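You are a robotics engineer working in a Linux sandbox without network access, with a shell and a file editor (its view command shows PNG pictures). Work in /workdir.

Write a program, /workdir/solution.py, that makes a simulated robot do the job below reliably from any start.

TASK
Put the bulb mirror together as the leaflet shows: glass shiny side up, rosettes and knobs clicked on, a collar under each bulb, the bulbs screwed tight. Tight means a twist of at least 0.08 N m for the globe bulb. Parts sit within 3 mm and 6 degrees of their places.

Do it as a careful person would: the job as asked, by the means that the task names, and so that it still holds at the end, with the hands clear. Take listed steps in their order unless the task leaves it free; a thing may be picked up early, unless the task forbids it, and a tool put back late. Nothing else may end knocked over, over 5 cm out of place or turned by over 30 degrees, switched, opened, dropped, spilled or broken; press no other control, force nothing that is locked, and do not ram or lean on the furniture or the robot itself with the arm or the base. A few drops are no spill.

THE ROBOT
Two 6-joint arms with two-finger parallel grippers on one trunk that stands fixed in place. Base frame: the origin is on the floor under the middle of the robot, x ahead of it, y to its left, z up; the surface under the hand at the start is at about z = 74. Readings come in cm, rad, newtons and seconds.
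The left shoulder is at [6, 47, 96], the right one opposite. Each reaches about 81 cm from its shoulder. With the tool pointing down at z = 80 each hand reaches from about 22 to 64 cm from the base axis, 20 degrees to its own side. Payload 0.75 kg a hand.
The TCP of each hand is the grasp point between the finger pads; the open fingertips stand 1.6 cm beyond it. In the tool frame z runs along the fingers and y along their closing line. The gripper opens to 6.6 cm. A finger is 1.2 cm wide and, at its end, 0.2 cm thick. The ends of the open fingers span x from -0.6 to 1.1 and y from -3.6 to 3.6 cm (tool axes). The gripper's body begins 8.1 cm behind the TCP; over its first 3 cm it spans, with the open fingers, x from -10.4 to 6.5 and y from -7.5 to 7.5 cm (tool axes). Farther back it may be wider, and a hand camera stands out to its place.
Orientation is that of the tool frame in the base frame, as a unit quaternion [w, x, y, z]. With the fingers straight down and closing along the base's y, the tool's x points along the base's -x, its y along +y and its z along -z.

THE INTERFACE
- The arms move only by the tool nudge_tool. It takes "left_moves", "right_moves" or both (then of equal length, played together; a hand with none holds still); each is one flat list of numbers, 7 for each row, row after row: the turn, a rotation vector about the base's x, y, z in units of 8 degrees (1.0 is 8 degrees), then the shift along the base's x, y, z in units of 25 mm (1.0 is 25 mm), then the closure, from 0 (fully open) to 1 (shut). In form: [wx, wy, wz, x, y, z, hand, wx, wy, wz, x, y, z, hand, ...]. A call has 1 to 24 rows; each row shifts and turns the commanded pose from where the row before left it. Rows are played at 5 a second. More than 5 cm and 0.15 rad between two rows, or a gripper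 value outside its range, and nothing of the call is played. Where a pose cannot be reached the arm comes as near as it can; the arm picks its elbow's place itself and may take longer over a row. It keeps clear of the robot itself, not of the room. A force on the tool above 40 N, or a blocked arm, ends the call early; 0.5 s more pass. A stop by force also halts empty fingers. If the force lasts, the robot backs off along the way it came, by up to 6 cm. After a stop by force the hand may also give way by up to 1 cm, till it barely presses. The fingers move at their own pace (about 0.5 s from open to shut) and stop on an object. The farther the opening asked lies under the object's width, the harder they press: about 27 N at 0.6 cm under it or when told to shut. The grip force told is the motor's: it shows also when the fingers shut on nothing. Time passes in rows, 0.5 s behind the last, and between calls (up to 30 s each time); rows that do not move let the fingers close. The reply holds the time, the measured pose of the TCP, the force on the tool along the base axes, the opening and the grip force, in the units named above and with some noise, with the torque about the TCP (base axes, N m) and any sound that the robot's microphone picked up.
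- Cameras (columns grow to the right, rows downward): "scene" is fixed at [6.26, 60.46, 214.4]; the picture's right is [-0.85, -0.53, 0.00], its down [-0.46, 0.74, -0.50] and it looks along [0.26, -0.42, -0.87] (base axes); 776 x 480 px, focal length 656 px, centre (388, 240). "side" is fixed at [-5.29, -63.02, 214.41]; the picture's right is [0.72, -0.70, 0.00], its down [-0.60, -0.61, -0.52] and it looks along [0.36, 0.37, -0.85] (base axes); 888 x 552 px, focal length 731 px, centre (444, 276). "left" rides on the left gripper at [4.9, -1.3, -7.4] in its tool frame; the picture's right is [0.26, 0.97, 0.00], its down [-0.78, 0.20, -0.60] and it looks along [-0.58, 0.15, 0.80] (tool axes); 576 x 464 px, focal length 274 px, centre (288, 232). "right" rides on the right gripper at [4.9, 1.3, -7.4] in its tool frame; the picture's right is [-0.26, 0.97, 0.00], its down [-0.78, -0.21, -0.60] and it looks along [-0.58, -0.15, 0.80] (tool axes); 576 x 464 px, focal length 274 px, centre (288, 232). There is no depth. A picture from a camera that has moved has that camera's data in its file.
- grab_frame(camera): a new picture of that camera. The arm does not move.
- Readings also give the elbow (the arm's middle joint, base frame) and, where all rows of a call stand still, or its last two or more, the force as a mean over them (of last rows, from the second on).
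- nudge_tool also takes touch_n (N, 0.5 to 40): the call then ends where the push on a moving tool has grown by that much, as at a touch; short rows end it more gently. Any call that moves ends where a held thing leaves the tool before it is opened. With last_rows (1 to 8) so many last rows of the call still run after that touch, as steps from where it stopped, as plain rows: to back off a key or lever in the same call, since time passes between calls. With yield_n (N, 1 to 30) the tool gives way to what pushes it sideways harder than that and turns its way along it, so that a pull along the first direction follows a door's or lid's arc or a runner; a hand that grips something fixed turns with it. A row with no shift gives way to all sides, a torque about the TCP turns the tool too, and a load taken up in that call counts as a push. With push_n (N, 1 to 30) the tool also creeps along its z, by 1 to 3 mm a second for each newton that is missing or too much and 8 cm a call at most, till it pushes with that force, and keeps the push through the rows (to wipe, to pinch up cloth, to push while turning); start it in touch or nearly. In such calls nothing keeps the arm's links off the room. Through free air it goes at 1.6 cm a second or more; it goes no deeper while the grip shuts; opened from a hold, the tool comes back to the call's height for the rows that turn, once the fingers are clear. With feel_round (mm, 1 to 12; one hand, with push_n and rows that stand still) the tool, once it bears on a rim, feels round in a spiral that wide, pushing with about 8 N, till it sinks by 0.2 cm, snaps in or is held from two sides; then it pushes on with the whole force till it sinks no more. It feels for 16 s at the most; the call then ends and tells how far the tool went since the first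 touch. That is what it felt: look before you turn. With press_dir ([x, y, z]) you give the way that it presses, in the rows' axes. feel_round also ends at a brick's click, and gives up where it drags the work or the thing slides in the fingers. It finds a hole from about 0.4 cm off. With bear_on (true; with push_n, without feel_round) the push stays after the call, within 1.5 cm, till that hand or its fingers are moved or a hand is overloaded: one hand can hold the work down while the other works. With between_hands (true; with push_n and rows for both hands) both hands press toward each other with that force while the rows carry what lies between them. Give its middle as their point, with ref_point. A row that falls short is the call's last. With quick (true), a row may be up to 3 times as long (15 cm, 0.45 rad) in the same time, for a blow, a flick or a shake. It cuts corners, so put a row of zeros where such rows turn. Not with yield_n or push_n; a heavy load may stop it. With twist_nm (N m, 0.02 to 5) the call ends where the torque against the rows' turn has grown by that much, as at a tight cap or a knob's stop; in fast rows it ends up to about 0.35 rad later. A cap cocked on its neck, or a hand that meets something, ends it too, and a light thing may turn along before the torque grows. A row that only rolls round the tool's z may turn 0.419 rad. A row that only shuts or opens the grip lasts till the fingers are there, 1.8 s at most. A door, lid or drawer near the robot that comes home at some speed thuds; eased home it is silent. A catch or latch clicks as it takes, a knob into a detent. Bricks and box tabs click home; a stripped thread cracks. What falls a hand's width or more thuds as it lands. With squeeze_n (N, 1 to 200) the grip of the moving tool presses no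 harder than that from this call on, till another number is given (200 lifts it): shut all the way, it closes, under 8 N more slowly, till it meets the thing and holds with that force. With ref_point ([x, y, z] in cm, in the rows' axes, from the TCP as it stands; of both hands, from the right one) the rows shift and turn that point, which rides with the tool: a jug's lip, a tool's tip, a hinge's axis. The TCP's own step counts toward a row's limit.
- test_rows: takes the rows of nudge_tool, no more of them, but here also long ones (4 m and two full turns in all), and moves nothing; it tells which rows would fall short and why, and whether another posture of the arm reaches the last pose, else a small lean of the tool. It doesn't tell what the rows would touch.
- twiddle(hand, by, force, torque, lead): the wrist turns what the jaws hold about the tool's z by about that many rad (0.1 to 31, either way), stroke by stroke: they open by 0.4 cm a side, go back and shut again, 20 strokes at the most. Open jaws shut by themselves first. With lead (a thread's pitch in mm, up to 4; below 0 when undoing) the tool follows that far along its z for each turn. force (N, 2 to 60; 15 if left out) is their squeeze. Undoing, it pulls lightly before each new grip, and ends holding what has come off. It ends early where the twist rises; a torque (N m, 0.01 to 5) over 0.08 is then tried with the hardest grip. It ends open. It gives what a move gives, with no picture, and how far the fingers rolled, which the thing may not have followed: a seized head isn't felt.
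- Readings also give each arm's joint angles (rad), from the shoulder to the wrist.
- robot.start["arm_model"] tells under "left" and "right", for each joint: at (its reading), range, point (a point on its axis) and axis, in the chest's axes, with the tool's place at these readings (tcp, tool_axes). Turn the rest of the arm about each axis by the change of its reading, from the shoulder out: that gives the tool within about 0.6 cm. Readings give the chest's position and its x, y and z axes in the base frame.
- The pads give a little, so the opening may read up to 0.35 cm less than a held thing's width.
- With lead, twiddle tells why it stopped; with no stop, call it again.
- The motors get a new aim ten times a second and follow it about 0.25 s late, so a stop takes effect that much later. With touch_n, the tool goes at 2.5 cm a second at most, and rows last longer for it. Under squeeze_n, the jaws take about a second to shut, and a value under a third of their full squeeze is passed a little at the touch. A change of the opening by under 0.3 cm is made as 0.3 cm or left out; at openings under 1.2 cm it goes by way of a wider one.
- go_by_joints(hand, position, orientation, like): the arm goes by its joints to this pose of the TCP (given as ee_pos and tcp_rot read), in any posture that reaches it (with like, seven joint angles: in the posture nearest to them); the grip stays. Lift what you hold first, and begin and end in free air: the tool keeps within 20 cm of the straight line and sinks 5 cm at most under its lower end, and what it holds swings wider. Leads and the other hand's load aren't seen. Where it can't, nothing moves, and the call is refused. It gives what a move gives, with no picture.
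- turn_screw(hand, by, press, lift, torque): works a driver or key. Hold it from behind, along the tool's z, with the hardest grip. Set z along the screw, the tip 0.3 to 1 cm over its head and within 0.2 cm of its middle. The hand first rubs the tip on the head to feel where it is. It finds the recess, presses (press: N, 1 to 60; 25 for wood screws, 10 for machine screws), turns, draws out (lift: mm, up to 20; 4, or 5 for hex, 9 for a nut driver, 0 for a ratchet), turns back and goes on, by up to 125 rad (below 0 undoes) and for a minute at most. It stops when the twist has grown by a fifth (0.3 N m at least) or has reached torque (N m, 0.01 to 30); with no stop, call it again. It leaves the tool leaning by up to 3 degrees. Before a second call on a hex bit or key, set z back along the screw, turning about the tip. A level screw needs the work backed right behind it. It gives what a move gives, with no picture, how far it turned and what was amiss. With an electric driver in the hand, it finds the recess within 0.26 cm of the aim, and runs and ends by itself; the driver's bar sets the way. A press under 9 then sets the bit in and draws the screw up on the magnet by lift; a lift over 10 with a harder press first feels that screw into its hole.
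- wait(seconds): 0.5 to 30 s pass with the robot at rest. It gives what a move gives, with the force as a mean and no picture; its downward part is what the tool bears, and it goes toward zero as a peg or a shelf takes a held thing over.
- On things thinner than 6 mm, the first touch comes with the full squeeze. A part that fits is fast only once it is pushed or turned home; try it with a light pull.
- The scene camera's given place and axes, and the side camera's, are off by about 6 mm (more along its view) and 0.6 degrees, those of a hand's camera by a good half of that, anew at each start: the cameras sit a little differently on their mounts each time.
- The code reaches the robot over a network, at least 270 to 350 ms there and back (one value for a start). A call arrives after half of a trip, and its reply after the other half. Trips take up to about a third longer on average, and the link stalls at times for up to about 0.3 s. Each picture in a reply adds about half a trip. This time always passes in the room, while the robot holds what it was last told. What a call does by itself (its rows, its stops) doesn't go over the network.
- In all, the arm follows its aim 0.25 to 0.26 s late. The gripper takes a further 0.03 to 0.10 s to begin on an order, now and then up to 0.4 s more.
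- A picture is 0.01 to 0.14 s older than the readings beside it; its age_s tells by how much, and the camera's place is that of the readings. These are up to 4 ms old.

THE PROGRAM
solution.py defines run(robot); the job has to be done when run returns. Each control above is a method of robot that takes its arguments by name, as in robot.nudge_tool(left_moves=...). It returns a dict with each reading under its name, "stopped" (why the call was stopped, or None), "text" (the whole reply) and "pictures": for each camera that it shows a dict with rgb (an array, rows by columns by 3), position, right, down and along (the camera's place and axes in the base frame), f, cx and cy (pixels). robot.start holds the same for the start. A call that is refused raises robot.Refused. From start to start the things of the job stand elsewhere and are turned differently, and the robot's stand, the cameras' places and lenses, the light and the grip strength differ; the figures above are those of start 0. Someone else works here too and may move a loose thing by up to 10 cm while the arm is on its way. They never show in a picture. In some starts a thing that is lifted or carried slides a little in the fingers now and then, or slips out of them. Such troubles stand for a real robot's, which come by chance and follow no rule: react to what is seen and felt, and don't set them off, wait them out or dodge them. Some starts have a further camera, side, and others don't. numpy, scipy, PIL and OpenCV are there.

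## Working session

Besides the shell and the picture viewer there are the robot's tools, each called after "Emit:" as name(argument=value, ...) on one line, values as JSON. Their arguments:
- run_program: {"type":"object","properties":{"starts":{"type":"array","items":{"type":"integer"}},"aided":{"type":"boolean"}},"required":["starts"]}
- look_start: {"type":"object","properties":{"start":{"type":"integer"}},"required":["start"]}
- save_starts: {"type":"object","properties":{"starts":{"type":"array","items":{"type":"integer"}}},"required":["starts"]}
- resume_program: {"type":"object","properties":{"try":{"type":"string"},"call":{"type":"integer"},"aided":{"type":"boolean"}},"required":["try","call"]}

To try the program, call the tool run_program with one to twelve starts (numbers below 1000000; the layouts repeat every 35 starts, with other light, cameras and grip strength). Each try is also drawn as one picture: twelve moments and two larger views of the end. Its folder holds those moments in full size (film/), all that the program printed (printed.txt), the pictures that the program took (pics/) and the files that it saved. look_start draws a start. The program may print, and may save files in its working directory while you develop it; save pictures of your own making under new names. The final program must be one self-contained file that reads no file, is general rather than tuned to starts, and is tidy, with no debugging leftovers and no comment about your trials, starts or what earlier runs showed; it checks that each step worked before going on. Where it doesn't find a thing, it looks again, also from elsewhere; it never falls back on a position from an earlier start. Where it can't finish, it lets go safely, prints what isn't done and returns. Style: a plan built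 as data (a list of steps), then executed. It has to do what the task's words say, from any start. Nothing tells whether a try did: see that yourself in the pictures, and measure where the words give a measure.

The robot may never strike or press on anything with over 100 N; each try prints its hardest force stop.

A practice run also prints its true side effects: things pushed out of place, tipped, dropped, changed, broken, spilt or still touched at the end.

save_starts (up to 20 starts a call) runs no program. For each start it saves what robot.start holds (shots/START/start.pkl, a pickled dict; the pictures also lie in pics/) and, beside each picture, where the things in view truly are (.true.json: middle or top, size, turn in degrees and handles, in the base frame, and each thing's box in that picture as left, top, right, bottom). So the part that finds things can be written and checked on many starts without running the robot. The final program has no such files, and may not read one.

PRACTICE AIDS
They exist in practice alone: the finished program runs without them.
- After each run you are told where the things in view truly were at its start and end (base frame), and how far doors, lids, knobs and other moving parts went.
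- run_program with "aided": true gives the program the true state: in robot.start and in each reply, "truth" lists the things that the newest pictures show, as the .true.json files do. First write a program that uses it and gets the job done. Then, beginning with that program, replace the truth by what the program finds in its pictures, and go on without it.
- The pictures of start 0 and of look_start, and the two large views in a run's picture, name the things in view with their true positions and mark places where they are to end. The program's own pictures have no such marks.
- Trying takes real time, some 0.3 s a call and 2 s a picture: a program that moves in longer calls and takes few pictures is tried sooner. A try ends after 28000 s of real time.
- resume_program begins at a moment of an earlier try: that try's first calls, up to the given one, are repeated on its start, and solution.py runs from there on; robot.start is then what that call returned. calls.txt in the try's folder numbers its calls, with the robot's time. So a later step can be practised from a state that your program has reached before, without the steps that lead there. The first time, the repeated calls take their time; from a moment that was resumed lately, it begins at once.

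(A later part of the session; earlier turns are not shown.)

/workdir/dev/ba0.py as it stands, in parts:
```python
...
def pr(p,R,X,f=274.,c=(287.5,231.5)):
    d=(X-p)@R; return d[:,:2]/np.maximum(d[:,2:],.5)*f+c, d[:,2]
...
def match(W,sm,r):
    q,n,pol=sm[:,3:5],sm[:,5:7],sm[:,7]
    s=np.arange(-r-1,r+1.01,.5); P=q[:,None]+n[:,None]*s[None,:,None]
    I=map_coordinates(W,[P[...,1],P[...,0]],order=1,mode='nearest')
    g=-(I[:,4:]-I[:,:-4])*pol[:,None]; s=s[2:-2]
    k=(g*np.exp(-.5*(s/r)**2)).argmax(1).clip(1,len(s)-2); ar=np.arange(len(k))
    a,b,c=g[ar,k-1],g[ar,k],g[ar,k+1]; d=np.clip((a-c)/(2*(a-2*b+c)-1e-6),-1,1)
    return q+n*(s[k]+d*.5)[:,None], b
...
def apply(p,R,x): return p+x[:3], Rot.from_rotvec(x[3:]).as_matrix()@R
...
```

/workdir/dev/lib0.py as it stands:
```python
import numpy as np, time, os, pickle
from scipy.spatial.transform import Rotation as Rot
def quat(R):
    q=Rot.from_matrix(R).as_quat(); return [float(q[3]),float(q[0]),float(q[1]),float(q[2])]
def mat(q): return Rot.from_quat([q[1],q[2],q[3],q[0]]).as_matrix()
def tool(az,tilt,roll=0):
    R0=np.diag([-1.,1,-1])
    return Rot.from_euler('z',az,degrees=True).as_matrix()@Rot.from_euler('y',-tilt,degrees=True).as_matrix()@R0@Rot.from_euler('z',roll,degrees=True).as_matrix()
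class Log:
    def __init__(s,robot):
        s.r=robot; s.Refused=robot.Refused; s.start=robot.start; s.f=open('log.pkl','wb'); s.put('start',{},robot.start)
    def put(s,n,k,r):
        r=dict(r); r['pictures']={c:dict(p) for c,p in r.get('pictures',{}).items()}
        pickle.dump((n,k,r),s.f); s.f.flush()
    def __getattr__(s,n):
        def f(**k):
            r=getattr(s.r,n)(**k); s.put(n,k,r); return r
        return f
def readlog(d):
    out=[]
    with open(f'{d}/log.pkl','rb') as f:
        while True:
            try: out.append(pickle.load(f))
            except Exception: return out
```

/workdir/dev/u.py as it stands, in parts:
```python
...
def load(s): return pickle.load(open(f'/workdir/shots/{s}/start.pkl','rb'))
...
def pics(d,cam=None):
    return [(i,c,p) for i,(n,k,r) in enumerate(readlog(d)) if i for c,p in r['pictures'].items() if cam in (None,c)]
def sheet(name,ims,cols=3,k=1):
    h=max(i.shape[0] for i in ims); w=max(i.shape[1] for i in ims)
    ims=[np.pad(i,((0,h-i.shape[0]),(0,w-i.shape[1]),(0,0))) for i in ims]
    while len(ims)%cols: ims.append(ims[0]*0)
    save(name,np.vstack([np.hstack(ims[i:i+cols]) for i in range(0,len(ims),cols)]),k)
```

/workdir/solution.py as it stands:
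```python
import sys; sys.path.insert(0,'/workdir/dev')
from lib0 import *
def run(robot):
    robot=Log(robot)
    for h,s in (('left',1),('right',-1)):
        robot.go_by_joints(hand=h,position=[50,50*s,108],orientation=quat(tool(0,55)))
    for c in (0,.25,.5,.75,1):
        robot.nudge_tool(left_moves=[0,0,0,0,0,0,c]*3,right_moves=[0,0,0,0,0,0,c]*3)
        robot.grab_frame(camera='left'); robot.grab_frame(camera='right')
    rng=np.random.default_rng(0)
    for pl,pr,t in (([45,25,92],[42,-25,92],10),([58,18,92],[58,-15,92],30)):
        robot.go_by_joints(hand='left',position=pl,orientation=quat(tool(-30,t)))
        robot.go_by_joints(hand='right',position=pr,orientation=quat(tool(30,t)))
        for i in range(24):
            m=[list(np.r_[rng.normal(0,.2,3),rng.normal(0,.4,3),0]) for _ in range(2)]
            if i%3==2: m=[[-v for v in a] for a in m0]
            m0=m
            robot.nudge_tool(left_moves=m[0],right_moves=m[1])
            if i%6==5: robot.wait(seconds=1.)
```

```bash
cd /workdir; cat > dev/k2.py <<'E'
import sys; sys.path.insert(0,'/workdir/dev')
from u import *
np.set_printoptions(precision=3,suppress=True,linewidth=170)
L1,L2,L3,BEND=30.59,30.0,19.97,.1974
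def ik(p,R,s):
    w=p-L3*R[:,2]-[6,-47*s,96]; a0=np.arctan2(w[1],w[0]); r=np.hypot(w[0],w[1]); d=np.linalg.norm(w)
    e=np.arccos(np.clip((d*d-L1*L1-L2*L2)/(2*L1*L2),-1,1)); f1=np.arctan2(r,w[2])-np.arctan2(L2*np.sin(e),L1+L2*np.cos(e))
    M=(Rot.from_euler('ZY',[a0,f1+e]).as_matrix()).T@R; a=Rot.from_matrix(M).as_euler('ZYZ')
    return np.array([s*a0,f1-BEND,e+BEND,s*a[0],a[1],s*a[2]])
for d in ('runs/006_start41','runs/006_start45')[:1]:
  L=readlog(d)
  for h,s in (('left',-1),('right',1))[:1]:
    for n,k,r in L[1:]:
        if n=='go_by_joints' and k['hand']==h: p=np.array(k['position'],float); R=mat(k['orientation'])
        elif n=='nudge_tool':
            for m in np.reshape(k[h+'_moves'],(-1,7)): p=p+m[3:6]*2.5; R=Rot.from_rotvec(np.radians(8*m[:3])).as_matrix()@R
        elif n!='wait': continue
        q=np.array(r[h+'_joint angles'])[[0,1,3,4,5,6]]; c=ik(p,R,s)
        if n=='go_by_joints': print('ik check',(ik(np.array(r[h+'_ee_pos']),mat(r[h+'_tcp_rot']),s)-q)*1000); c0=c; q0=q
        if r['t']>12: print(n[:2],'dc',((c-c0)*1000).round().astype(int),'dq',((q-q0)*1000).round().astype(int),'c-q',((c-q)*1000).round().astype(int),(p-r[h+'_ee_pos']).round(2),r[h+'_ft_force'])
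        c0=c; q0=q
E
python3 dev/k2.py | cut -c1-170 | head -62
python3 - <<'E'
import sys; sys.path.insert(0,'dev')
from u import *
P=pics('runs/006_start41','left'); print([r['left_width'] for n,k,r in readlog('runs/006_start41')[:20] if n=='nudge_tool'])
sheet('a',[(255*(P[i][2]['rgb'][100:]/255.)**.6).astype(np.uint8) for i in (0,2,3,4)],2,1.6)
E
```

```text
ik check [-1.741 -1.839  0.577  7.455  0.46  -5.82 ]
nu dc [0 0 0 0 0 0] dq [  0   0   0 -11   0  12] c-q [ -3 -19  -3  13  -5  -9] [-0.04  0.07  1.11] [2.7, 1.1, -0.3]
nu dc [0 0 0 0 0 0] dq [ 0  0  0 11  5 -9] c-q [ -3 -19  -3   2 -10   0] [-0.01  0.16  1.18] [1.6, -1.5, -0.1]
ik check [ 0.175 -0.184  2.254  0.553 -2.491  1.963]
go dc [0 0 0 0 0 0] dq [0 0 0 0 0 0] c-q [  2  -6 -18  -3   1   5] [ 0.52 -0.31  0.86] [-2.7, 1.6, -0.1]
nu dc [ 14   6 -21 -12  14  37] dq [ 11   9 -27 -14  17  38] c-q [  5  -9 -12  -1  -2   4] [ 0.37 -0.44  0.85] [-3.3, 2.6, -0.3]
nu dc [ -8 -27  57  74 -67 -75] dq [  0  -3  37  68 -63 -65] c-q [ -4 -33   8   5  -5  -6] [0.08 0.02 1.27] [3.3, -2.2, 0.3]
nu dc [  8  27 -57 -74  67  75] dq [  0   1 -37 -62  65  65] c-q [  5  -7 -12  -7  -4   4] [ 0.38 -0.37  0.74] [-3.3, 2.9, 0.0]
nu dc [   3   36 -106   11   58   22] dq [  5  35 -99  -2  54  24] c-q [  3  -7 -19   6   0   2] [ 0.37 -0.51  0.93] [-2.5, 2.5, -0.9]
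nu dc [ 26  -5 -22 -32  85  45] dq [ 28   2 -26 -28  84  46] c-q [  1 -14 -15   1   1   1] [ 0.37 -0.35  1.11] [-2.7, 2.1, -0.9]
nu dc [-26   5  22  32 -85 -45] dq [-19   2   5  30 -77 -37] c-q [ -6 -11   2   4  -7  -7] [0.25 0.14 0.43] [1.0, -1.7, 1.6]
wa dc [0 0 0 0 0 0] dq [ 0  0  4  0 -5 -2] c-q [ -6 -11  -2   4  -2  -5] [0.23 0.12 0.5 ] [1.6, -0.8, 1.3]
nu dc [ 49 -33  17 -58  19 119] dq [ 38  -7   7 -48  24 105] c-q [  5 -37   8  -6  -7   8] [-0.04 -0.09  1.45] [4.8, -2.6, -0.1]
nu dc [ -18   31 -105   45   69  -16] dq [ -5   3 -83  32  67   0] c-q [ -8  -8 -14   7  -5  -8] [ 0.55 -0.07  0.9 ] [-3.7, 2.0, -1.7]
nu dc [ 18 -31 105 -45 -69  16] dq [  3  -7  88 -33 -65  -2] c-q [  7 -33   3  -5  -9  10] [ 0.06 -0.26  1.43] [3.8, -3.0, 0.0]
nu dc [-29 -12  14  75 -27 -68] dq [-17 -14  14  68 -28 -57] c-q [ -5 -31   3   3  -8  -1] [0.23 0.02 1.4 ] [3.9, -2.6, -0.2]
nu dc [ 24 -10  37 -13   4  30] dq [ 12 -10  42  -6  -3  24] c-q [  7 -30  -2  -4  -1   6] [ 0.01 -0.25  1.38] [3.0, -2.3, -0.6]
nu dc [-24  10 -37  13  -4 -30] dq [-12  -2 -21   4  -4 -23] c-q [ -5 -19 -18   5  -1  -2] [ 0.64 -0.17  1.45] [-2.5, 0.8, -1.1]
wa dc [0 0 0 0 0 0] dq [ 0  0 -4  0  0 -1] c-q [ -5 -19 -14   5  -1  -1] [ 0.56 -0.16  1.36] [-1.0, 1.2, -0.5]
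nu dc [ 18  -1 -35  -6  33 -34] dq [  5   0 -31   0  32 -30] c-q [  8 -20 -18  -1   0  -4] [ 0.32 -0.57  1.54] [-1.8, 0.3, -1.5]
nu dc [ 22 -68 108  -7 -38 -10] dq [ 26 -58  89  -9 -35  -7] c-q [  4 -30   1   1  -3  -7] [-0.03 -0.18  1.31] [4.2, -2.3, 0.9]
nu dc [ -22   68 -108    7   38   10] dq [-14  44 -86   5  33   0] c-q [ -4  -6 -21   3   2   3] [ 0.58 -0.18  0.93] [-3.0, 1.3, -2.2]
nu dc [ 18 -18  13 -21 -22  42] dq [  6   4  -2 -13 -25  37] c-q [  8 -28  -6  -6   5   8] [-0.05 -0.32  1.5 ] [4.0, -2.1, 0.3]
nu dc [  14   82 -104  -30   38   13] dq [ 12  57 -87 -30  41  12] c-q [ 10  -3 -23  -5   1   9] [ 0.29 -0.73  0.95] [-3.1, 2.4, -0.4]
nu dc [-14 -82 104  30 -38 -13] dq [ -2 -50  77  28 -34 -11] c-q [ -2 -35   4  -4  -2   7] [0.1  0.12 1.49] [3.6, -2.3, 0.1]
wa dc [0 0 0 0 0 0] dq [-2 -4  5  2 -1  0] c-q [  0 -31  -1  -6  -1   7] [0.15 0.01 1.53] [4.5, -2.9, 0.4]
nu dc [-36  95 -70   8 -39 -64] dq [-34  68 -50   1 -34 -52] c-q [ -1  -4 -21   1  -6  -5] [ 0.66 -0.33  0.94] [-3.3, 2.8, 0.7]
nu dc [ -7 -93  89   5 -28 -29] dq [ -4 -68  71   4 -33 -26] c-q [ -4 -29  -3   2  -1  -8] [0.23 0.03 1.48] [3.6, -3.4, 0.1]
nu dc [  7  93 -89  -5  28  29] dq [ -2  66 -63   0  21   9] c-q [  5  -2 -29  -3   6  12] [ 0.57 -0.49  1.1 ] [-2.7, 2.3, -0.3]
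nu dc [ 22  31 -52 -56  17  61] dq [ 19  34 -59 -58  18  64] c-q [  7  -6 -22  -1   5   9] [ 0.35 -0.57  1.01] [-3.0, 1.8, -0.9]
nu dc [ 21  38 -35  13  15   0] dq [ 21  40 -35  11  14   2] c-q [  7  -7 -23   0   6   7] [ 0.24 -0.62  1.05] [-4.3, 2.0, -1.1]
nu dc [-21 -38  35 -13 -15   0] dq [-15  -7   5  -2  -2   0] c-q [  1 -39   8 -10  -7   7] [0.12 0.07 1.75] [4.8, -2.9, 0.1]
wa dc [0 0 0 0 0 0] dq [ 0 -2  7 -2 -4  0] c-q [  1 -37   1  -8  -3   7] [ 0.17 -0.03  1.73] [5.1, -4.3, 0.5]
ik check [ 0.891 -1.414  2.374 -3.68  -2.879  4.502]
go dc [0 0 0 0 0 0] dq [0 0 0 0 0 0] c-q [ -2  -8 -20  -3 -10   3] [ 0.74 -0.21  1.33] [-4.5, 2.8, -0.3]
nu dc [-13 -56  67  66   1 -76] dq [ -5 -26  43  52  -5 -59] c-q [-10 -39   4  11  -4 -14] [0.32 0.25 2.16] [4.9, -3.6, -0.5]
nu dc [ 46 -96 148 -70 -23  95] dq [  31 -104  157  -52  -23   73] c-q [  4 -30  -5  -6  -4   8] [ 0.25 -0.37  1.84] [4.7, -2.5, -0.8]
nu dc [ -46   96 -148   70   23  -95] dq [ -42   66 -118   63   16  -85] c-q [  1  -1 -35   0   3  -2] [ 0.81 -0.41  1.23] [-3.8, 2.0, -0.2]
nu dc [ 14  -5  14 -51  -1  48] dq [  5   3  -7 -41  -3  31] c-q [ 10  -8 -14  -9   5  14] [ 0.11 -0.48  0.97] [1.8, -0.1, 1.1]
nu dc [ 53 -43  71 -95 -48 136] dq [ 58 -17  57 -94 -35 138] c-q [  4 -34   0 -11  -7  12] [ 0.23 -0.21  2.01] [4.8, -3.0, -0.4]
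nu dc [ -53   43  -71   95   48 -136] dq [ -45   17  -52   75   42 -114] c-q [ -3  -8 -19  10  -2 -10] [ 0.57 -0.24  1.22] [-4.7, 2.1, -0.1]
wa dc [0 0 0 0 0 0] dq [-2  2 -5 11  5 -7] c-q [ -1 -10 -14  -1  -7  -3] [ 0.58 -0.17  1.2 ] [-4.1, 1.5, -0.2]
nu dc [  2  28 -21  58  23  12] dq [  0  30 -25  47  22  11] c-q [  0 -13 -10   9  -6  -1] [ 0.38 -0.31  1.19] [-4.0, 1.8, 0.4]
nu dc [-17 -18  -9  22  74 -53] dq [-12   2  -3  28  63 -49] c-q [ -5 -32 -15   4   5  -5] [ 0.6  -0.06  2.31] [-1.7, 1.5, -2.2]
nu dc [ 17  18   9 -22 -74  53] dq [  3   0  -2 -11 -56  38] c-q [  9 -15  -5  -8 -13  10] [ 0.21 -0.54  1.06] [-1.2, 1.3, 0.8]
nu dc [ 23  10 -37 -91  21  71] dq [ 26   8 -30 -96  11  74] c-q [  7 -13 -12  -3  -3   6] [ 0.23 -0.48  1.22] [-4.6, 3.5, -1.3]
nu dc [ -9  72 -21  20 -53 -17] dq [  0  68 -17  14 -42  -4] c-q [ -3  -9 -16   4 -14  -6] [ 0.74 -0.21  1.18] [-4.8, 2.8, 0.4]
nu dc [  9 -72  21 -20  53  17] dq [  0 -42   5 -12  40   5] c-q [  7 -39   0  -5  -1   5] [ 0.05 -0.35  2.23] [3.9, -1.6, -1.4]
wa dc [0 0 0 0 0 0] dq [ 0 -1  0  0  0  0] c-q [  7 -38   0  -5  -1   5] [ 0.08 -0.35  2.22] [4.1, -1.7, -0.2]
nu dc [  19   64 -165  -25  128   21] dq [  20   33 -139  -24  121   16] c-q [  6  -7 -26  -6   7  10] [ 0.33 -0.56  1.37] [-4.5, 4.0, -0.6]
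nu dc [-10  22 -51   6  75 -31] dq [  0  24 -55   5  76 -21] c-q [ -5  -9 -22  -4   5   0] [ 0.6  -0.01  1.31] [-4.8, 2.1, -0.3]
nu dc [ 10 -22  51  -6 -75  31] dq [  1   0  28 -14 -64  28] c-q [  5 -31   1   3  -5   3] [ 0.01 -0.4   1.85] [5.3, -1.7, 1.1]
nu dc [ -1 -44  28  42   3 -88] dq [  0 -33  27  36   0 -73] c-q [  4 -42   2   9  -3 -12] [-0.12 -0.34  2.32] [4.3, -2.9, -0.1]
nu dc [  4  58 -75  18  67 -13] dq [  4  30 -58  23  66 -19] c-q [  4 -14 -15   5  -2  -5] [ 0.21 -0.54  1.31] [-4.9, 3.3, -0.2]
nu dc [ -4 -58  75 -18 -67  13] dq [  0 -32  54 -16 -57   7] c-q [  0 -40   6   2 -12   0] [ 0.11 -0.15  2.28] [5.6, -3.3, -0.2]
wa dc [0 0 0 0 0 0] dq [ 0  0  2 -1 -2  1] c-q [  0 -40   4   3 -10  -1] [ 0.11 -0.15  2.26] [5.1, -2.9, -0.3]
nu dc [ -8  21 -19 -24  23  -4] dq [  0   0  -4 -19  21   0] c-q [ -8 -19 -11  -1  -7  -5] [0.66 0.13 1.62] [-3.0, 1.7, -1.1]
nu dc [ -5  42 -66   4  97 -59] dq [ -5  34 -61   5  90 -59] c-q [ -8 -11 -17  -2  -1  -5] [0.68 0.15 1.25] [-5.7, 3.2, -0.7]
nu dc [  5 -42  66  -4 -97  59] dq [  0 -16  53  -4 -94  44] c-q [ -3 -37  -3  -2  -3  10] [0.33 0.02 2.26] [6.1, -2.4, -0.7]
nu dc [-14   5  32   0 -34  24] dq [-11  -2  27  -1 -29  29] c-q [ -6 -30   1  -1  -8   5] [0.4  0.18 1.77] [4.2, -2.6, 0.5]
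nu dc [ -1  38  -6  16 -17 -44] dq [ -2  14   2  12 -23 -35] c-q [-5 -5 -7  3 -3 -3] [0.4  0.14 0.6 ] [0.8, -1.1, 1.4]
nu dc [  1 -38   6 -16  17  44] dq [  0  -9   9 -12   9  37] c-q [ -4 -35 -10  -1   6   3] [0.43 0.09 2.35] [5.5, -3.2, -1.2]
[6.6, 5.0, 3.3, 1.7, 0.0]
```

View /workdir/v/a.png

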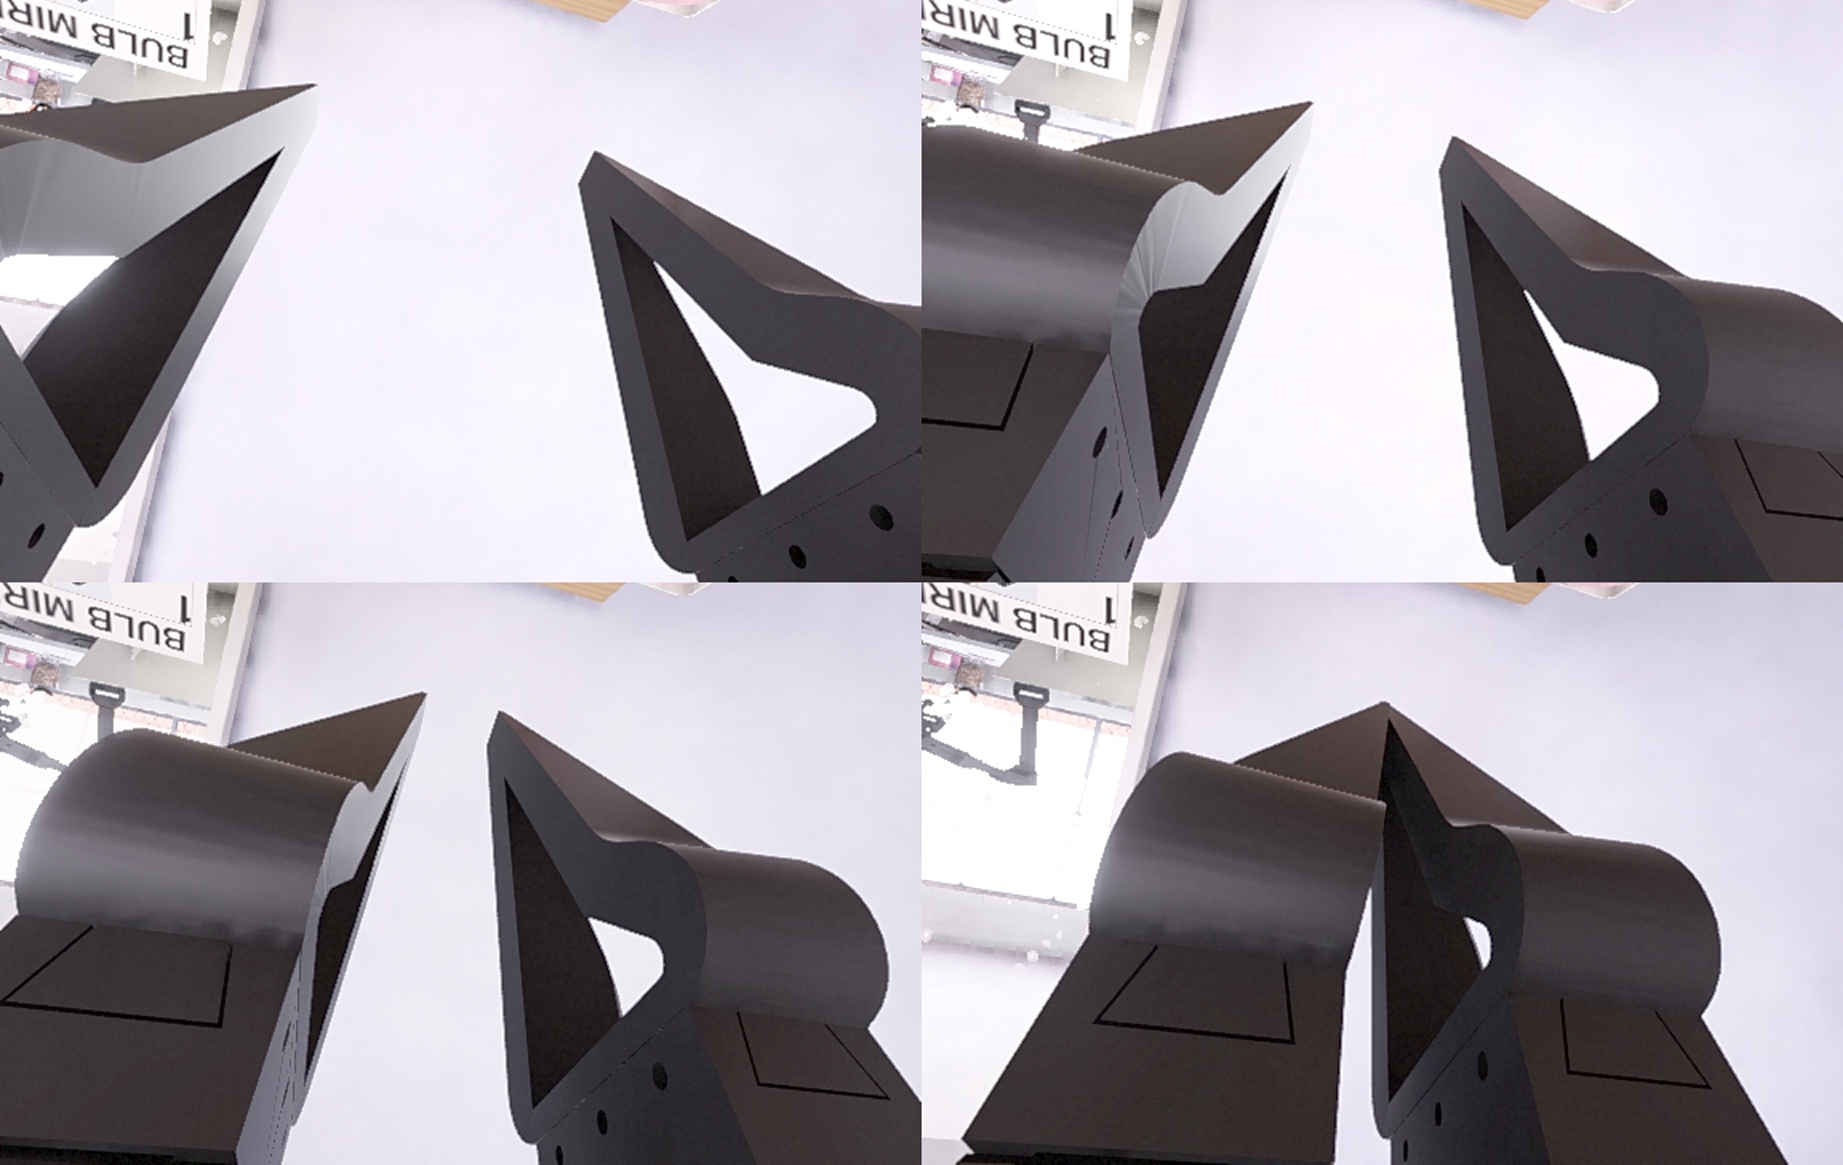

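```bash
cd /workdir; cat > dev/fing.py <<'E'
import sys; sys.path.insert(0,'/workdir/dev')
from ba0 import *
def nominal(h):
    P=[];Rr=[]
    for s in range(35):
        d=load(s); p=d['pictures'][h]; R=mat(d[h+'_tcp_rot']); P.append(R.T@(p['position']-d[h+'_ee_pos'])); Rr.append(R.T@np.stack([p['right'],p['down'],p['along']],1))
    return np.mean(P,0),Rot.from_matrix(Rr).mean().as_matrix()
N={h:nominal(h) for h in ('left','right')}; print(N)
p0,R0=N['left']
def bp(u,v,y):
    d=R0@np.array([(u/1.6-287.5)/274,(v/1.6+100-231.5)/274,1]); return p0+d*(y-p0[1])/d[1]
for nm,a,b in (('A',(316,84),(596,152)),('B',(317,120),(579,183)),('C',(110,510),(648,540)),('D',(140,162),(770,290)),('hole tip',(283,147),(611,216)),('hole base',(97,488),(686,541))): print(nm,bp(*a,-3.3),bp(*b,3.3))
print('bulge',bp(1705-922,380,1.65),bp(1690-922,300,1.65),bp(1660-922,280,1.65),bp(1690-922,435,1.65))
def tri(obs):
    def f(X): return np.concatenate([pr(p0,R0,np.array([[X[0],s*(X[1]+w/2),X[2]]]))[0][0]-[u/1.6,v/1.6+100] for u,v,s,w in obs])
    o=least_squares(f,[2,1,-3]); return o.x,o.fun.round(1)
print('outer bulge top',tri([(140,730-582,-1,1.7),(1185-922,752-582,-1,0),(805,862-582,1,1.7),(1650-922,848-582,1,0)]))
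print('outer bulge base',tri([(15,915-582,-1,1.7),(1090-922,935-582,-1,0),(868,1028-582,1,1.7),(1702-922,1016-582,1,0)]))
print('ridge end',tri([(228,746-582,-1,1.7),(1235-922,765-582,-1,0),(712,848-582,1,1.7),(1570-922,833-582,1,0)]))
E
python3 dev/fing.py
```

```text
{'left': (array([ 4.857, -1.279, -7.456]), array([[ 0.256, -0.776, -0.577],
       [ 0.967,  0.206,  0.153],
       [ 0.   , -0.597,  0.802]])), 'right': (array([ 4.867,  1.292, -7.368]), array([[-0.256, -0.776, -0.577],
       [ 0.967, -0.206, -0.153],
       [-0.   , -0.597,  0.802]]))}
A [ 0.912 -3.3    1.333] [0.614 3.3   2.043]
B [-0.078 -3.3    1.669] [-0.365  3.3    2.104]
C [-0.684 -3.3   -5.789] [-1.803  3.3   -5.211]
D [ 2.476 -3.3   -4.407] [ 2.045  3.3   -3.817]
hole tip [ 0.561 -3.3   -0.736] [ 0.183  3.3   -0.001]
hole base [-0.144 -3.3   -5.798] [-0.991  3.3   -5.453]
bulge [ 2.723  1.65  -5.682] [ 2.996  1.65  -5.174] [ 2.885  1.65  -4.858] [ 2.375  1.65  -5.903]
outer bulge top (array([ 2.305,  2.609, -3.92 ]), array([ 9.8, -0.9, -6.2, -1.7, -1.9,  2.5,  6. ,  2.7]))
outer bulge base (array([ 1.649,  2.716, -5.479]), array([ 9.1, -2.2, -5.7, -2.8, -1.7,  4. ,  5.8,  4.5]))
ridge end (array([ 1.644,  2.295, -3.037]), array([ 4.3,  0.7, -2.4, -1.3, -1.7, -0.2,  3.8,  1.9]))
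```

```bash
cd /workdir; cat > dev/fing2.py <<'E'
import sys; sys.path.insert(0,'/workdir/dev')
from ba0 import *
N={'left':(np.array([4.857,-1.279,-7.456]),np.array([[.256,-.776,-.577],[.967,.206,.153],[0,-.597,.802]])),'right':(np.array([4.867,1.292,-7.368]),np.array([[-.256,-.776,-.577],[.967,-.206,-.153],[0,-.597,.802]]))}
N={h:(p,Rot.from_matrix(R).as_matrix()) for h,(p,R) in N.items()}
def lines(g,w):
    ax,bx,cx,ty,ex,ey,y0,yc=g; out=[]
    for s in (-1,1):
        P=lambda x,y,z:np.array([x,s*(w/2+y+y0),z])
        for a,b,n in ((P(bx,0,1.6),P(cx,yc,-5),30),(P(ax,0,1.6),P(bx,0,1.6),6),(P(ex,ey,-2.5),P(ax,ty,1.6),20)):
            t=np.linspace(.15,.85,n)[:,None]; out.append(np.column_stack([a+(b-a)*t,np.tile((b-a)*s,(n,1))]))
    return np.vstack(out)
def geo(g,w,h,x):
    L=lines(g,w); p,R=apply(*N[h],x); q=pr(p,R,L[:,:3])[0]; d=pr(p,R,L[:,:3]+L[:,3:]*.01)[0]-q; d/=np.linalg.norm(d,axis=1)[:,None]
    return q,np.stack([-d[:,1],d[:,0]],1)
sets=[]
for d in ('runs/006_start41','runs/006_start45'):
    for h in ('left','right'):
        P=pics(d,h); sets.append(dict(h=h,ims=[(P[i][2]['rgb'],w) for i,w in ((0,6.6),(1,4.95),(2,3.3))],x=np.zeros(6)))
for s in range(35):
    for h in ('left','right'): sets.append(dict(h=h,ims=[(load(s)['pictures'][h]['rgb'],6.59)],x=np.zeros(6)))
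g=np.array([.75,-.25,-1.2,.1,1.6,2.1,0,0])
def corr(S,r):
    out=[]
    for im,w in S['ims']:
        q,n=geo(g,w,S['h'],S['x']); sm=np.column_stack([np.zeros((len(q),3)),q,n,-np.ones(len(q))])
        m,b=match(cv2.GaussianBlur(im.max(2).astype(np.float32),(0,0),.8),sm,r); out.append((w,m,n,b>20))
    return out
def res(g,S,x): return np.concatenate([((geo(g,w,S['h'],x)[0]-m)*n).sum(1)[ok] for w,m,n,ok in S['c']])
PR=np.array([.3,.3,.3,.005,.005,.005])
for it,r in enumerate((25,15,10,6,4,3,3,2,2)):
    for S in sets:
        S['c']=corr(S,r); o=least_squares(lambda x:np.r_[res(g,S,x),x/PR],S['x'],loss='cauchy',f_scale=max(.5,r/5)); S['x']=o.x; S['e']=np.median(abs(o.fun[:-6])); S['n']=len(o.fun)-6
    if it>0:
        use=sets[:4]
        o=least_squares(lambda z:np.concatenate([np.r_[res(z[:8],S,z[8+6*i:14+6*i]),z[8+6*i:14+6*i]/PR] for i,S in enumerate(use)]+[[(z[0]+z[1])*100-gx*100 if it>5 else 0]]),np.concatenate([g]+[S['x'] for S in use]),loss='cauchy',f_scale=max(.5,r/5)); g=o.x[:8]
        for i,S in enumerate(use): S['x']=o.x[8+6*i:14+6*i]
    good=[S for S in sets if S['e']<max(.5,r/8) and S['n']>50]
    gx=g[0]+g[1]-2*np.mean([S['x'][0] for S in good])
    print(r,g,[round(S['e'],2) for S in sets[:4]],len(good),np.mean([S['x'] for S in good],0)[:3],np.std([S['x'] for S in good],0))
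for S in sets[:4]: print(S['x'])
ims=[]
for S in sets[:4]:
    im,w=S['ims'][0]; im=im.copy()
    for q in geo(g,w,S['h'],S['x'])[0].round().astype(int): im[q[1],q[0]]=(255,0,0)
    ims.append(im[120:330,60:520])
sheet('a',ims,2,1.6)
E
python3 dev/fing2.py
```

```text
25 [ 0.75 -0.25 -1.2   0.1   1.6   2.1   0.    0.  ] [np.float64(1.3), np.float64(1.1), np.float64(1.26), np.float64(1.15)] 73 [ 0.032 -0.085  0.147] [0.256 0.405 0.585 0.028 0.024 0.024]
15 [ 1.235  0.156 -2.431 -0.369  1.659  2.457  0.013  0.574] [np.float64(1.38), np.float64(1.03), np.float64(1.49), np.float64(1.07)] 71 [ 0.009 -0.046  0.106] [0.259 0.474 0.582 0.032 0.016 0.028]
10 [ 0.897 -0.157 -2.536 -0.105  1.591  2.078  0.053  0.6  ] [np.float64(0.74), np.float64(0.56), np.float64(0.62), np.float64(0.5)] 73 [-0.187  0.015 -0.033] [0.312 0.306 0.538 0.011 0.016 0.027]
6 [ 0.762 -0.23  -2.568  0.148  1.579  1.98   0.03   0.628] [np.float64(0.28), np.float64(0.34), np.float64(0.32), np.float64(0.3)] 73 [-0.17   0.051 -0.01 ] [0.307 0.307 0.574 0.009 0.011 0.025]
4 [ 0.723 -0.255 -2.611  0.189  1.553  1.991  0.014  0.649] [np.float64(0.23), np.float64(0.25), np.float64(0.26), np.float64(0.26)] 74 [-0.164  0.082  0.067] [0.293 0.321 0.589 0.009 0.007 0.026]
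3 [ 0.7   -0.273 -2.646  0.203  1.536  1.991  0.005  0.662] [np.float64(0.2), np.float64(0.22), np.float64(0.22), np.float64(0.2)] 74 [-0.191  0.085  0.116] [0.291 0.313 0.587 0.009 0.007 0.026]
3 [ 0.889 -0.079 -2.467  0.212  1.728  1.991  0.002  0.668] [np.float64(0.18), np.float64(0.2), np.float64(0.21), np.float64(0.19)] 74 [-0.206  0.088  0.144] [0.299 0.317 0.588 0.01  0.006 0.027]
2 [ 1.094  0.127 -2.258  0.213  1.937  1.988  0.001  0.667] [np.float64(0.17), np.float64(0.17), np.float64(0.21), np.float64(0.16)] 25 [ 0.084  0.055 -0.095] [0.267 0.274 0.46  0.006 0.009 0.016]
2 [ 1.011  0.043 -2.345  0.211  1.849  1.996  0.001  0.668] [np.float64(0.17), np.float64(0.17), np.float64(0.2), np.float64(0.16)] 4 [ 0.213 -0.014  0.142] [0.252 0.122 0.337 0.003 0.003 0.002]
[ 0.374  0.017 -0.381 -0.009  0.002  0.005]
[ 0.159 -0.178  0.412 -0.002 -0.    -0.002]
[ 0.491 -0.053  0.073 -0.003  0.     0.   ]
[-0.172  0.16   0.462 -0.004 -0.006  0.003]
```

```bash
cd /workdir; mkdir -p dev/src; cat > dev/src/a_base.py <<'E'
"""Assembles the bulb mirror: glass, rosettes, collars, bulbs and knobs, in the leaflet's order.

Lengths are in cm and angles in rad unless a name says otherwise. Both arms and all cameras are
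calibrated against the mirror's frame, whose shape is known, and every later picture of the frame
refines that calibration.
"""
import itertools
from dataclasses import dataclass, field

import cv2
import numpy as np
from scipy.ndimage import map_coordinates
from scipy.spatial.transform import Rotation

cv2.setNumThreads(1)
DEG = np.pi / 180
UP = np.array([0.0, 0.0, 1.0])


class Trouble(Exception):
    """A step did not work out; the message says how."""


# ---------------------------------------------------------------- geometry

def norm(v):
    return float(np.linalg.norm(v))


def unit(v):
    return np.asarray(v, float) / max(norm(v), 1e-9)


def rot(vector):
    return cv2.Rodrigues(np.asarray(vector, float))[0]


def rot_y(a):
    c, s = np.cos(a), np.sin(a)
    return np.array([[c, 0, s], [0, 1, 0], [-s, 0, c]])


def rot_z(a):
    c, s = np.cos(a), np.sin(a)
    return np.array([[c, -s, 0], [s, c, 0], [0, 0, 1]])


def turn_of(matrix):
    return Rotation.from_matrix(matrix).as_rotvec()


def angle_between(a, b):
    return float(np.arccos(np.clip(unit(a) @ unit(b), -1, 1)))


def wrap(a):
    return (a + np.pi) % (2 * np.pi) - np.pi


def heading(v):
    return float(np.arctan2(v[1], v[0]))


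def level(azimuth):
    return np.array([np.cos(azimuth), np.sin(azimuth), 0.0])


def upright_to(axis):
    """The smallest rotation that takes the vertical to this axis."""
    cross = np.cross(UP, unit(axis))
    return rot((unit(cross) if norm(cross) > 1e-9 else np.array([1.0, 0, 0])) * angle_between(UP, axis))


def tool_axes(azimuth, lean=0.0, roll=0.0):
    """Fingers pointing down, their tips swung out by lean toward azimuth, then rolled."""
    return rot_z(azimuth) @ rot_y(np.pi - lean) @ rot_z(roll)


class Pose:
    """A place p and a rotation R."""

    def __init__(self, p=(0, 0, 0), R=np.eye(3)):
        self.p, self.R = np.array(p, float), np.array(R, float)

    def __matmul__(self, other):
        return Pose(self.p + self.R @ other.p, self.R @ other.R)

    def __call__(self, points):
        return np.asarray(points) @ self.R.T + self.p

    def inverse(self):
        return Pose(-self.R.T @ self.p, self.R.T)

    def shifted(self, shift):
        return Pose(self.p + shift, self.R)

    def moved(self, step):
        return Pose(self.p + step[:3], rot(step[3:]) @ self.R)

    def step_to(self, other):
        return np.concatenate([other.p - self.p, turn_of(other.R @ self.R.T)])


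def ring(radius, z, centre=(0, 0), count=32):
    a = np.linspace(0, 2 * np.pi, count, endpoint=False)
    return np.column_stack([centre[0] + radius * np.cos(a), centre[1] + radius * np.sin(a), np.full(count, z)])


def lathe(profile, centre=(0, 0), count=32):
    return np.vstack([ring(radius, z, centre, count) for radius, z in profile])


def box(xs, ys, zs):
    return np.array(list(itertools.product(xs, ys, zs)), float)


# ---------------------------------------------------------------- the kit's measures

TABLE_Z = 74.0
MAT_Z = 74.8
PLATE_Z = 77.42
PLATE_HALF = (14.5, 18.0)
SOCKET_Z, SOCKET_R = 79.6, 1.22
SOCKETS = [(u, v) for v in (14.8, -14.8) for u in (11.0, 2.5, -6.0)]
SEAT_Z, WALL_Z = 78.6, 79.0
GLASS_U, GLASS_HALF, GLASS_THICK, GLASS_RACK_Z = 2.5, 9.5, 0.4, 76.6
CORNERS = [(1, 1), (1, -1), (-1, 1), (-1, -1)]
PIN_OFFSET = 10.1
PINS = [(GLASS_U + a * PIN_OFFSET, b * PIN_OFFSET) for a, b in CORNERS]
SHAFTS = {"white knob": (-11.5, 4.5), "orange knob": (-11.5, -4.5)}

E
cat > dev/src/b_arm.py <<'E'

# ---------------------------------------------------------------- the arms

JOINTS = [0, 1, 3, 4, 5, 6]
ELBOW_CRANK = 0.1974
OPENING = 6.6
SLACK = np.array([5.0, 13.0, 11.0, 4.0, 4.0, 5.0]) / 1000
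SAG_PER_NM = np.array([0.0, 2.6, 2.7, 0.0, 4.0, 0.0]) / 1000


class Arm:
    """Kinematics and motion of one arm. Joint angles are those of a right arm; a left one is mirrored."""

    def __init__(self, robot, name):
        self.robot, self.name = robot, name
        model = robot.start["arm_model"][name]
        points = np.array(model["point"])
        self.side = 1 if name == "left" else -1
        self.mirror = np.array([-self.side, 1, 1, -self.side, 1, -self.side])
        self.shoulder = points[1] + robot.start["chest position"]
        self.upper, self.fore = norm(points[3] - points[1]), norm(points[5] - points[3])
        self.hand = norm(np.array(model["tcp"]) - points[5])
        self.limits = np.array(model["range"])[JOINTS]
        self.errors = np.zeros(21)
        self.closure = 0.0
        self.read(robot.start)
        self.command = self.joints.copy()
        self.bias = -self.sag(self.joints)
        self.trend = np.zeros(6)

    def read(self, reply):
        quaternion = np.roll(reply[self.name + "_tcp_rot"], -1)
        self.reading = Pose(reply[self.name + "_ee_pos"], Rotation.from_quat(quaternion).as_matrix())
        self.joints = np.array(reply[self.name + "_joint angles"])[JOINTS] * self.mirror
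        for _ in range(2):
            miss = self.forward(self.joints).step_to(self.reading) / [.02, .02, .02, .001, .001, .001]
            rate = self.jacobian(self.joints) / np.array([.02, .02, .02, .001, .001, .001])[:, None]
            self.joints = self.joints + np.linalg.solve(rate.T @ rate + np.eye(6) / .003 ** 2, rate.T @ miss)
        self.width = reply[self.name + "_width"]
        self.force = np.array(reply.get(self.name + "_mean force", reply[self.name + "_ft_force"]))
        self.reply = reply

    def links(self, q):
        """Elbow, wrist, the forearm's axes and the tool's axes at these joint angles."""
        waist = rot_z(q[0])
        elbow = self.shoulder + waist @ rot_y(q[1] + ELBOW_CRANK)[:, 2] * self.upper
        forearm = waist @ rot_y(q[1] + q[2]) @ rot_z(q[3])
        return elbow, elbow + forearm[:, 2] * self.fore, forearm, forearm @ rot_y(q[4]) @ rot_z(q[5])

    def forward(self, q):
        _, wrist, _, R = self.links(q)
        return Pose(wrist + R[:, 2] * self.hand, R)

    def jacobian(self, q):
        elbow, wrist, forearm, R = self.links(q)
        across = rot_z(q[0])[:, 1]
        axes = np.array([UP, across, across, forearm[:, 2], forearm[:, 1], R[:, 2]])
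        levers = wrist + R[:, 2] * self.hand - np.array([self.shoulder, self.shoulder, elbow, wrist, wrist, wrist])
        return np.vstack([np.cross(axes, levers).T, axes.T])

    def inverse(self, pose, near=None):
        """Joint angles for a pose, or None. Of the two wrist postures the one nearer to near is taken."""
        wrist = pose.p - pose.R[:, 2] * self.hand - self.shoulder
        cosine = (wrist @ wrist - self.upper ** 2 - self.fore ** 2) / (2 * self.upper * self.fore)
        if abs(cosine) > 1:
            return None
        bend = np.arccos(cosine)
        pitch = np.arctan2(np.hypot(*wrist[:2]), wrist[2]) \
            - np.arctan2(self.fore * np.sin(bend), self.upper + self.fore * cosine)
        M = (rot_z(heading(wrist)) @ rot_y(pitch + bend)).T @ pose.R
        q = np.array([heading(wrist), pitch - ELBOW_CRANK, bend + ELBOW_CRANK, np.arctan2(M[1, 2], M[0, 2]),
                      np.arccos(np.clip(M[2, 2], -1, 1)), np.arctan2(M[2, 1], -M[2, 0])])
        other = np.concatenate([q[:3], [wrap(q[3] + np.pi), -q[4], wrap(q[5] + np.pi)]])
        near = np.zeros(6) if near is None else near
        return min((q, other), key=lambda v: abs(v[3] - near[3]))

    def weight_torques(self, q):
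        """What the arm's own weight puts on its joints, in N m."""
        elbow, wrist, forearm, R = self.links(q)
        out = level(q[0])
        masses = np.array([(self.shoulder + elbow) / 2, (elbow + wrist) / 2, wrist + R[:, 2] * 7])
        hand_arm = np.cross(masses[2] - wrist, -UP)
        return 0.088 * np.array([0, (masses - self.shoulder).sum(0) @ out, (masses[1:] - elbow).sum(0) @ out,
                                 hand_arm @ forearm[:, 2], hand_arm @ forearm[:, 1], 0])

    def sag(self, q):
        return -SAG_PER_NM * self.weight_torques(q)

    def joint_errors(self, q, errors):
        return errors[:6] + np.array([0, errors[6], errors[7], errors[8], errors[8], 0]) * self.weight_torques(q)

    def base_error(self, errors):
        R = rot(errors[12:15])
        return Pose(self.shoulder + errors[9:12] - R @ self.shoulder, R)

    def true_pose(self, q, errors=None):
        """Where the tool really is when the motors read q."""
        errors = self.errors if errors is None else errors
        return self.base_error(errors) @ self.forward(q + self.joint_errors(q, errors))

    @property
    def pose(self):
        return self.true_pose(self.joints)

    def solve(self, pose, near=None):
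        """The motor readings at which the tool really has this pose, or None."""
        q = self.inverse(self.base_error(self.errors).inverse() @ pose, near)
        if q is None:
            return None
        q = q - self.joint_errors(q, self.errors)
        inside = np.all(q > self.limits[:, 0] + .03) and np.all(q < self.limits[:, 1] - .03)
        return q if inside and q[2] > ELBOW_CRANK + .15 else None

    def call(self, control, **options):
        reply = getattr(self.robot, control)(**options)
        self.read(reply)
        return reply

    def play(self, poses, **options):
        """Sends the commanded pose through these poses, one a row, and returns the last reply."""
        last, rows = self.forward(self.command), []
        for pose in poses:
            step = last.step_to(pose)
            rows.append([*(step[3:] / (8 * DEG)), *(step[:3] / 2.5), self.closure])
            last = pose
        for first in range(0, len(rows), 24):
            moves = [float(v) for row in rows[first:first + 24] for v in row]
            reply = self.call("nudge_tool", **{self.name + "_moves": moves}, **options)
            if reply["stopped"]:
                break
        return reply

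    def resync(self):
        """After the robot has moved the commanded pose by itself, takes it to be where the arm rests."""
        self.command = self.joints + self.sag(self.joints)
        self.bias = np.zeros(6)
        self.trend = np.zeros(6)

    def follow(self, path, speed=20.0, **options):
        """Goes along a dense list of joint angles, allowing for the joints' sag and friction."""
        path = np.vstack([self.joints, path])
        before, offset = self.joints.copy(), self.command - self.joints - self.sag(self.joints)
        commands, slack, anchor = [self.command], offset - self.bias, path[0]
        for q in path[1:]:
            gone = q - anchor
            moving = abs(gone) > .0004
            slack = np.where(moving, np.sign(gone) * SLACK * np.minimum(1, .5 + abs(gone) / .004), slack)
            anchor = np.where(moving, q, anchor)
            command = q + self.sag(q) + self.bias + slack
            command[2] = max(command[2], ELBOW_CRANK + .08)
            commands.append(np.clip(command, self.limits[:, 0] + .005, self.limits[:, 1] - .005))
        commands = np.array(commands)
        poses = [self.forward(c) for c in commands]
        steps = np.array([a.step_to(b) for a, b in zip(poses, poses[1:])])
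        cost = np.max([np.linalg.norm(steps[:, :3], axis=1) / (speed / 5),
                       np.linalg.norm(steps[:, 3:], axis=1) / min(.125, speed / 60),
                       abs(np.diff(commands, axis=0)).max(1) / .25], axis=0)
        clock = np.concatenate([[0], np.cumsum(cost + 1e-6)])
        count = int(np.ceil(clock[-1])) + (2 if clock[-1] > 2.5 else 0)
        shares = np.ones(count)
        if count > 3:
            shares[[0, -2, -1]] = .55, .7, .3
        times = np.cumsum(shares) / shares.sum() * clock[-1]
        rows = np.column_stack([np.interp(times, clock, commands[:, j]) for j in range(6)])
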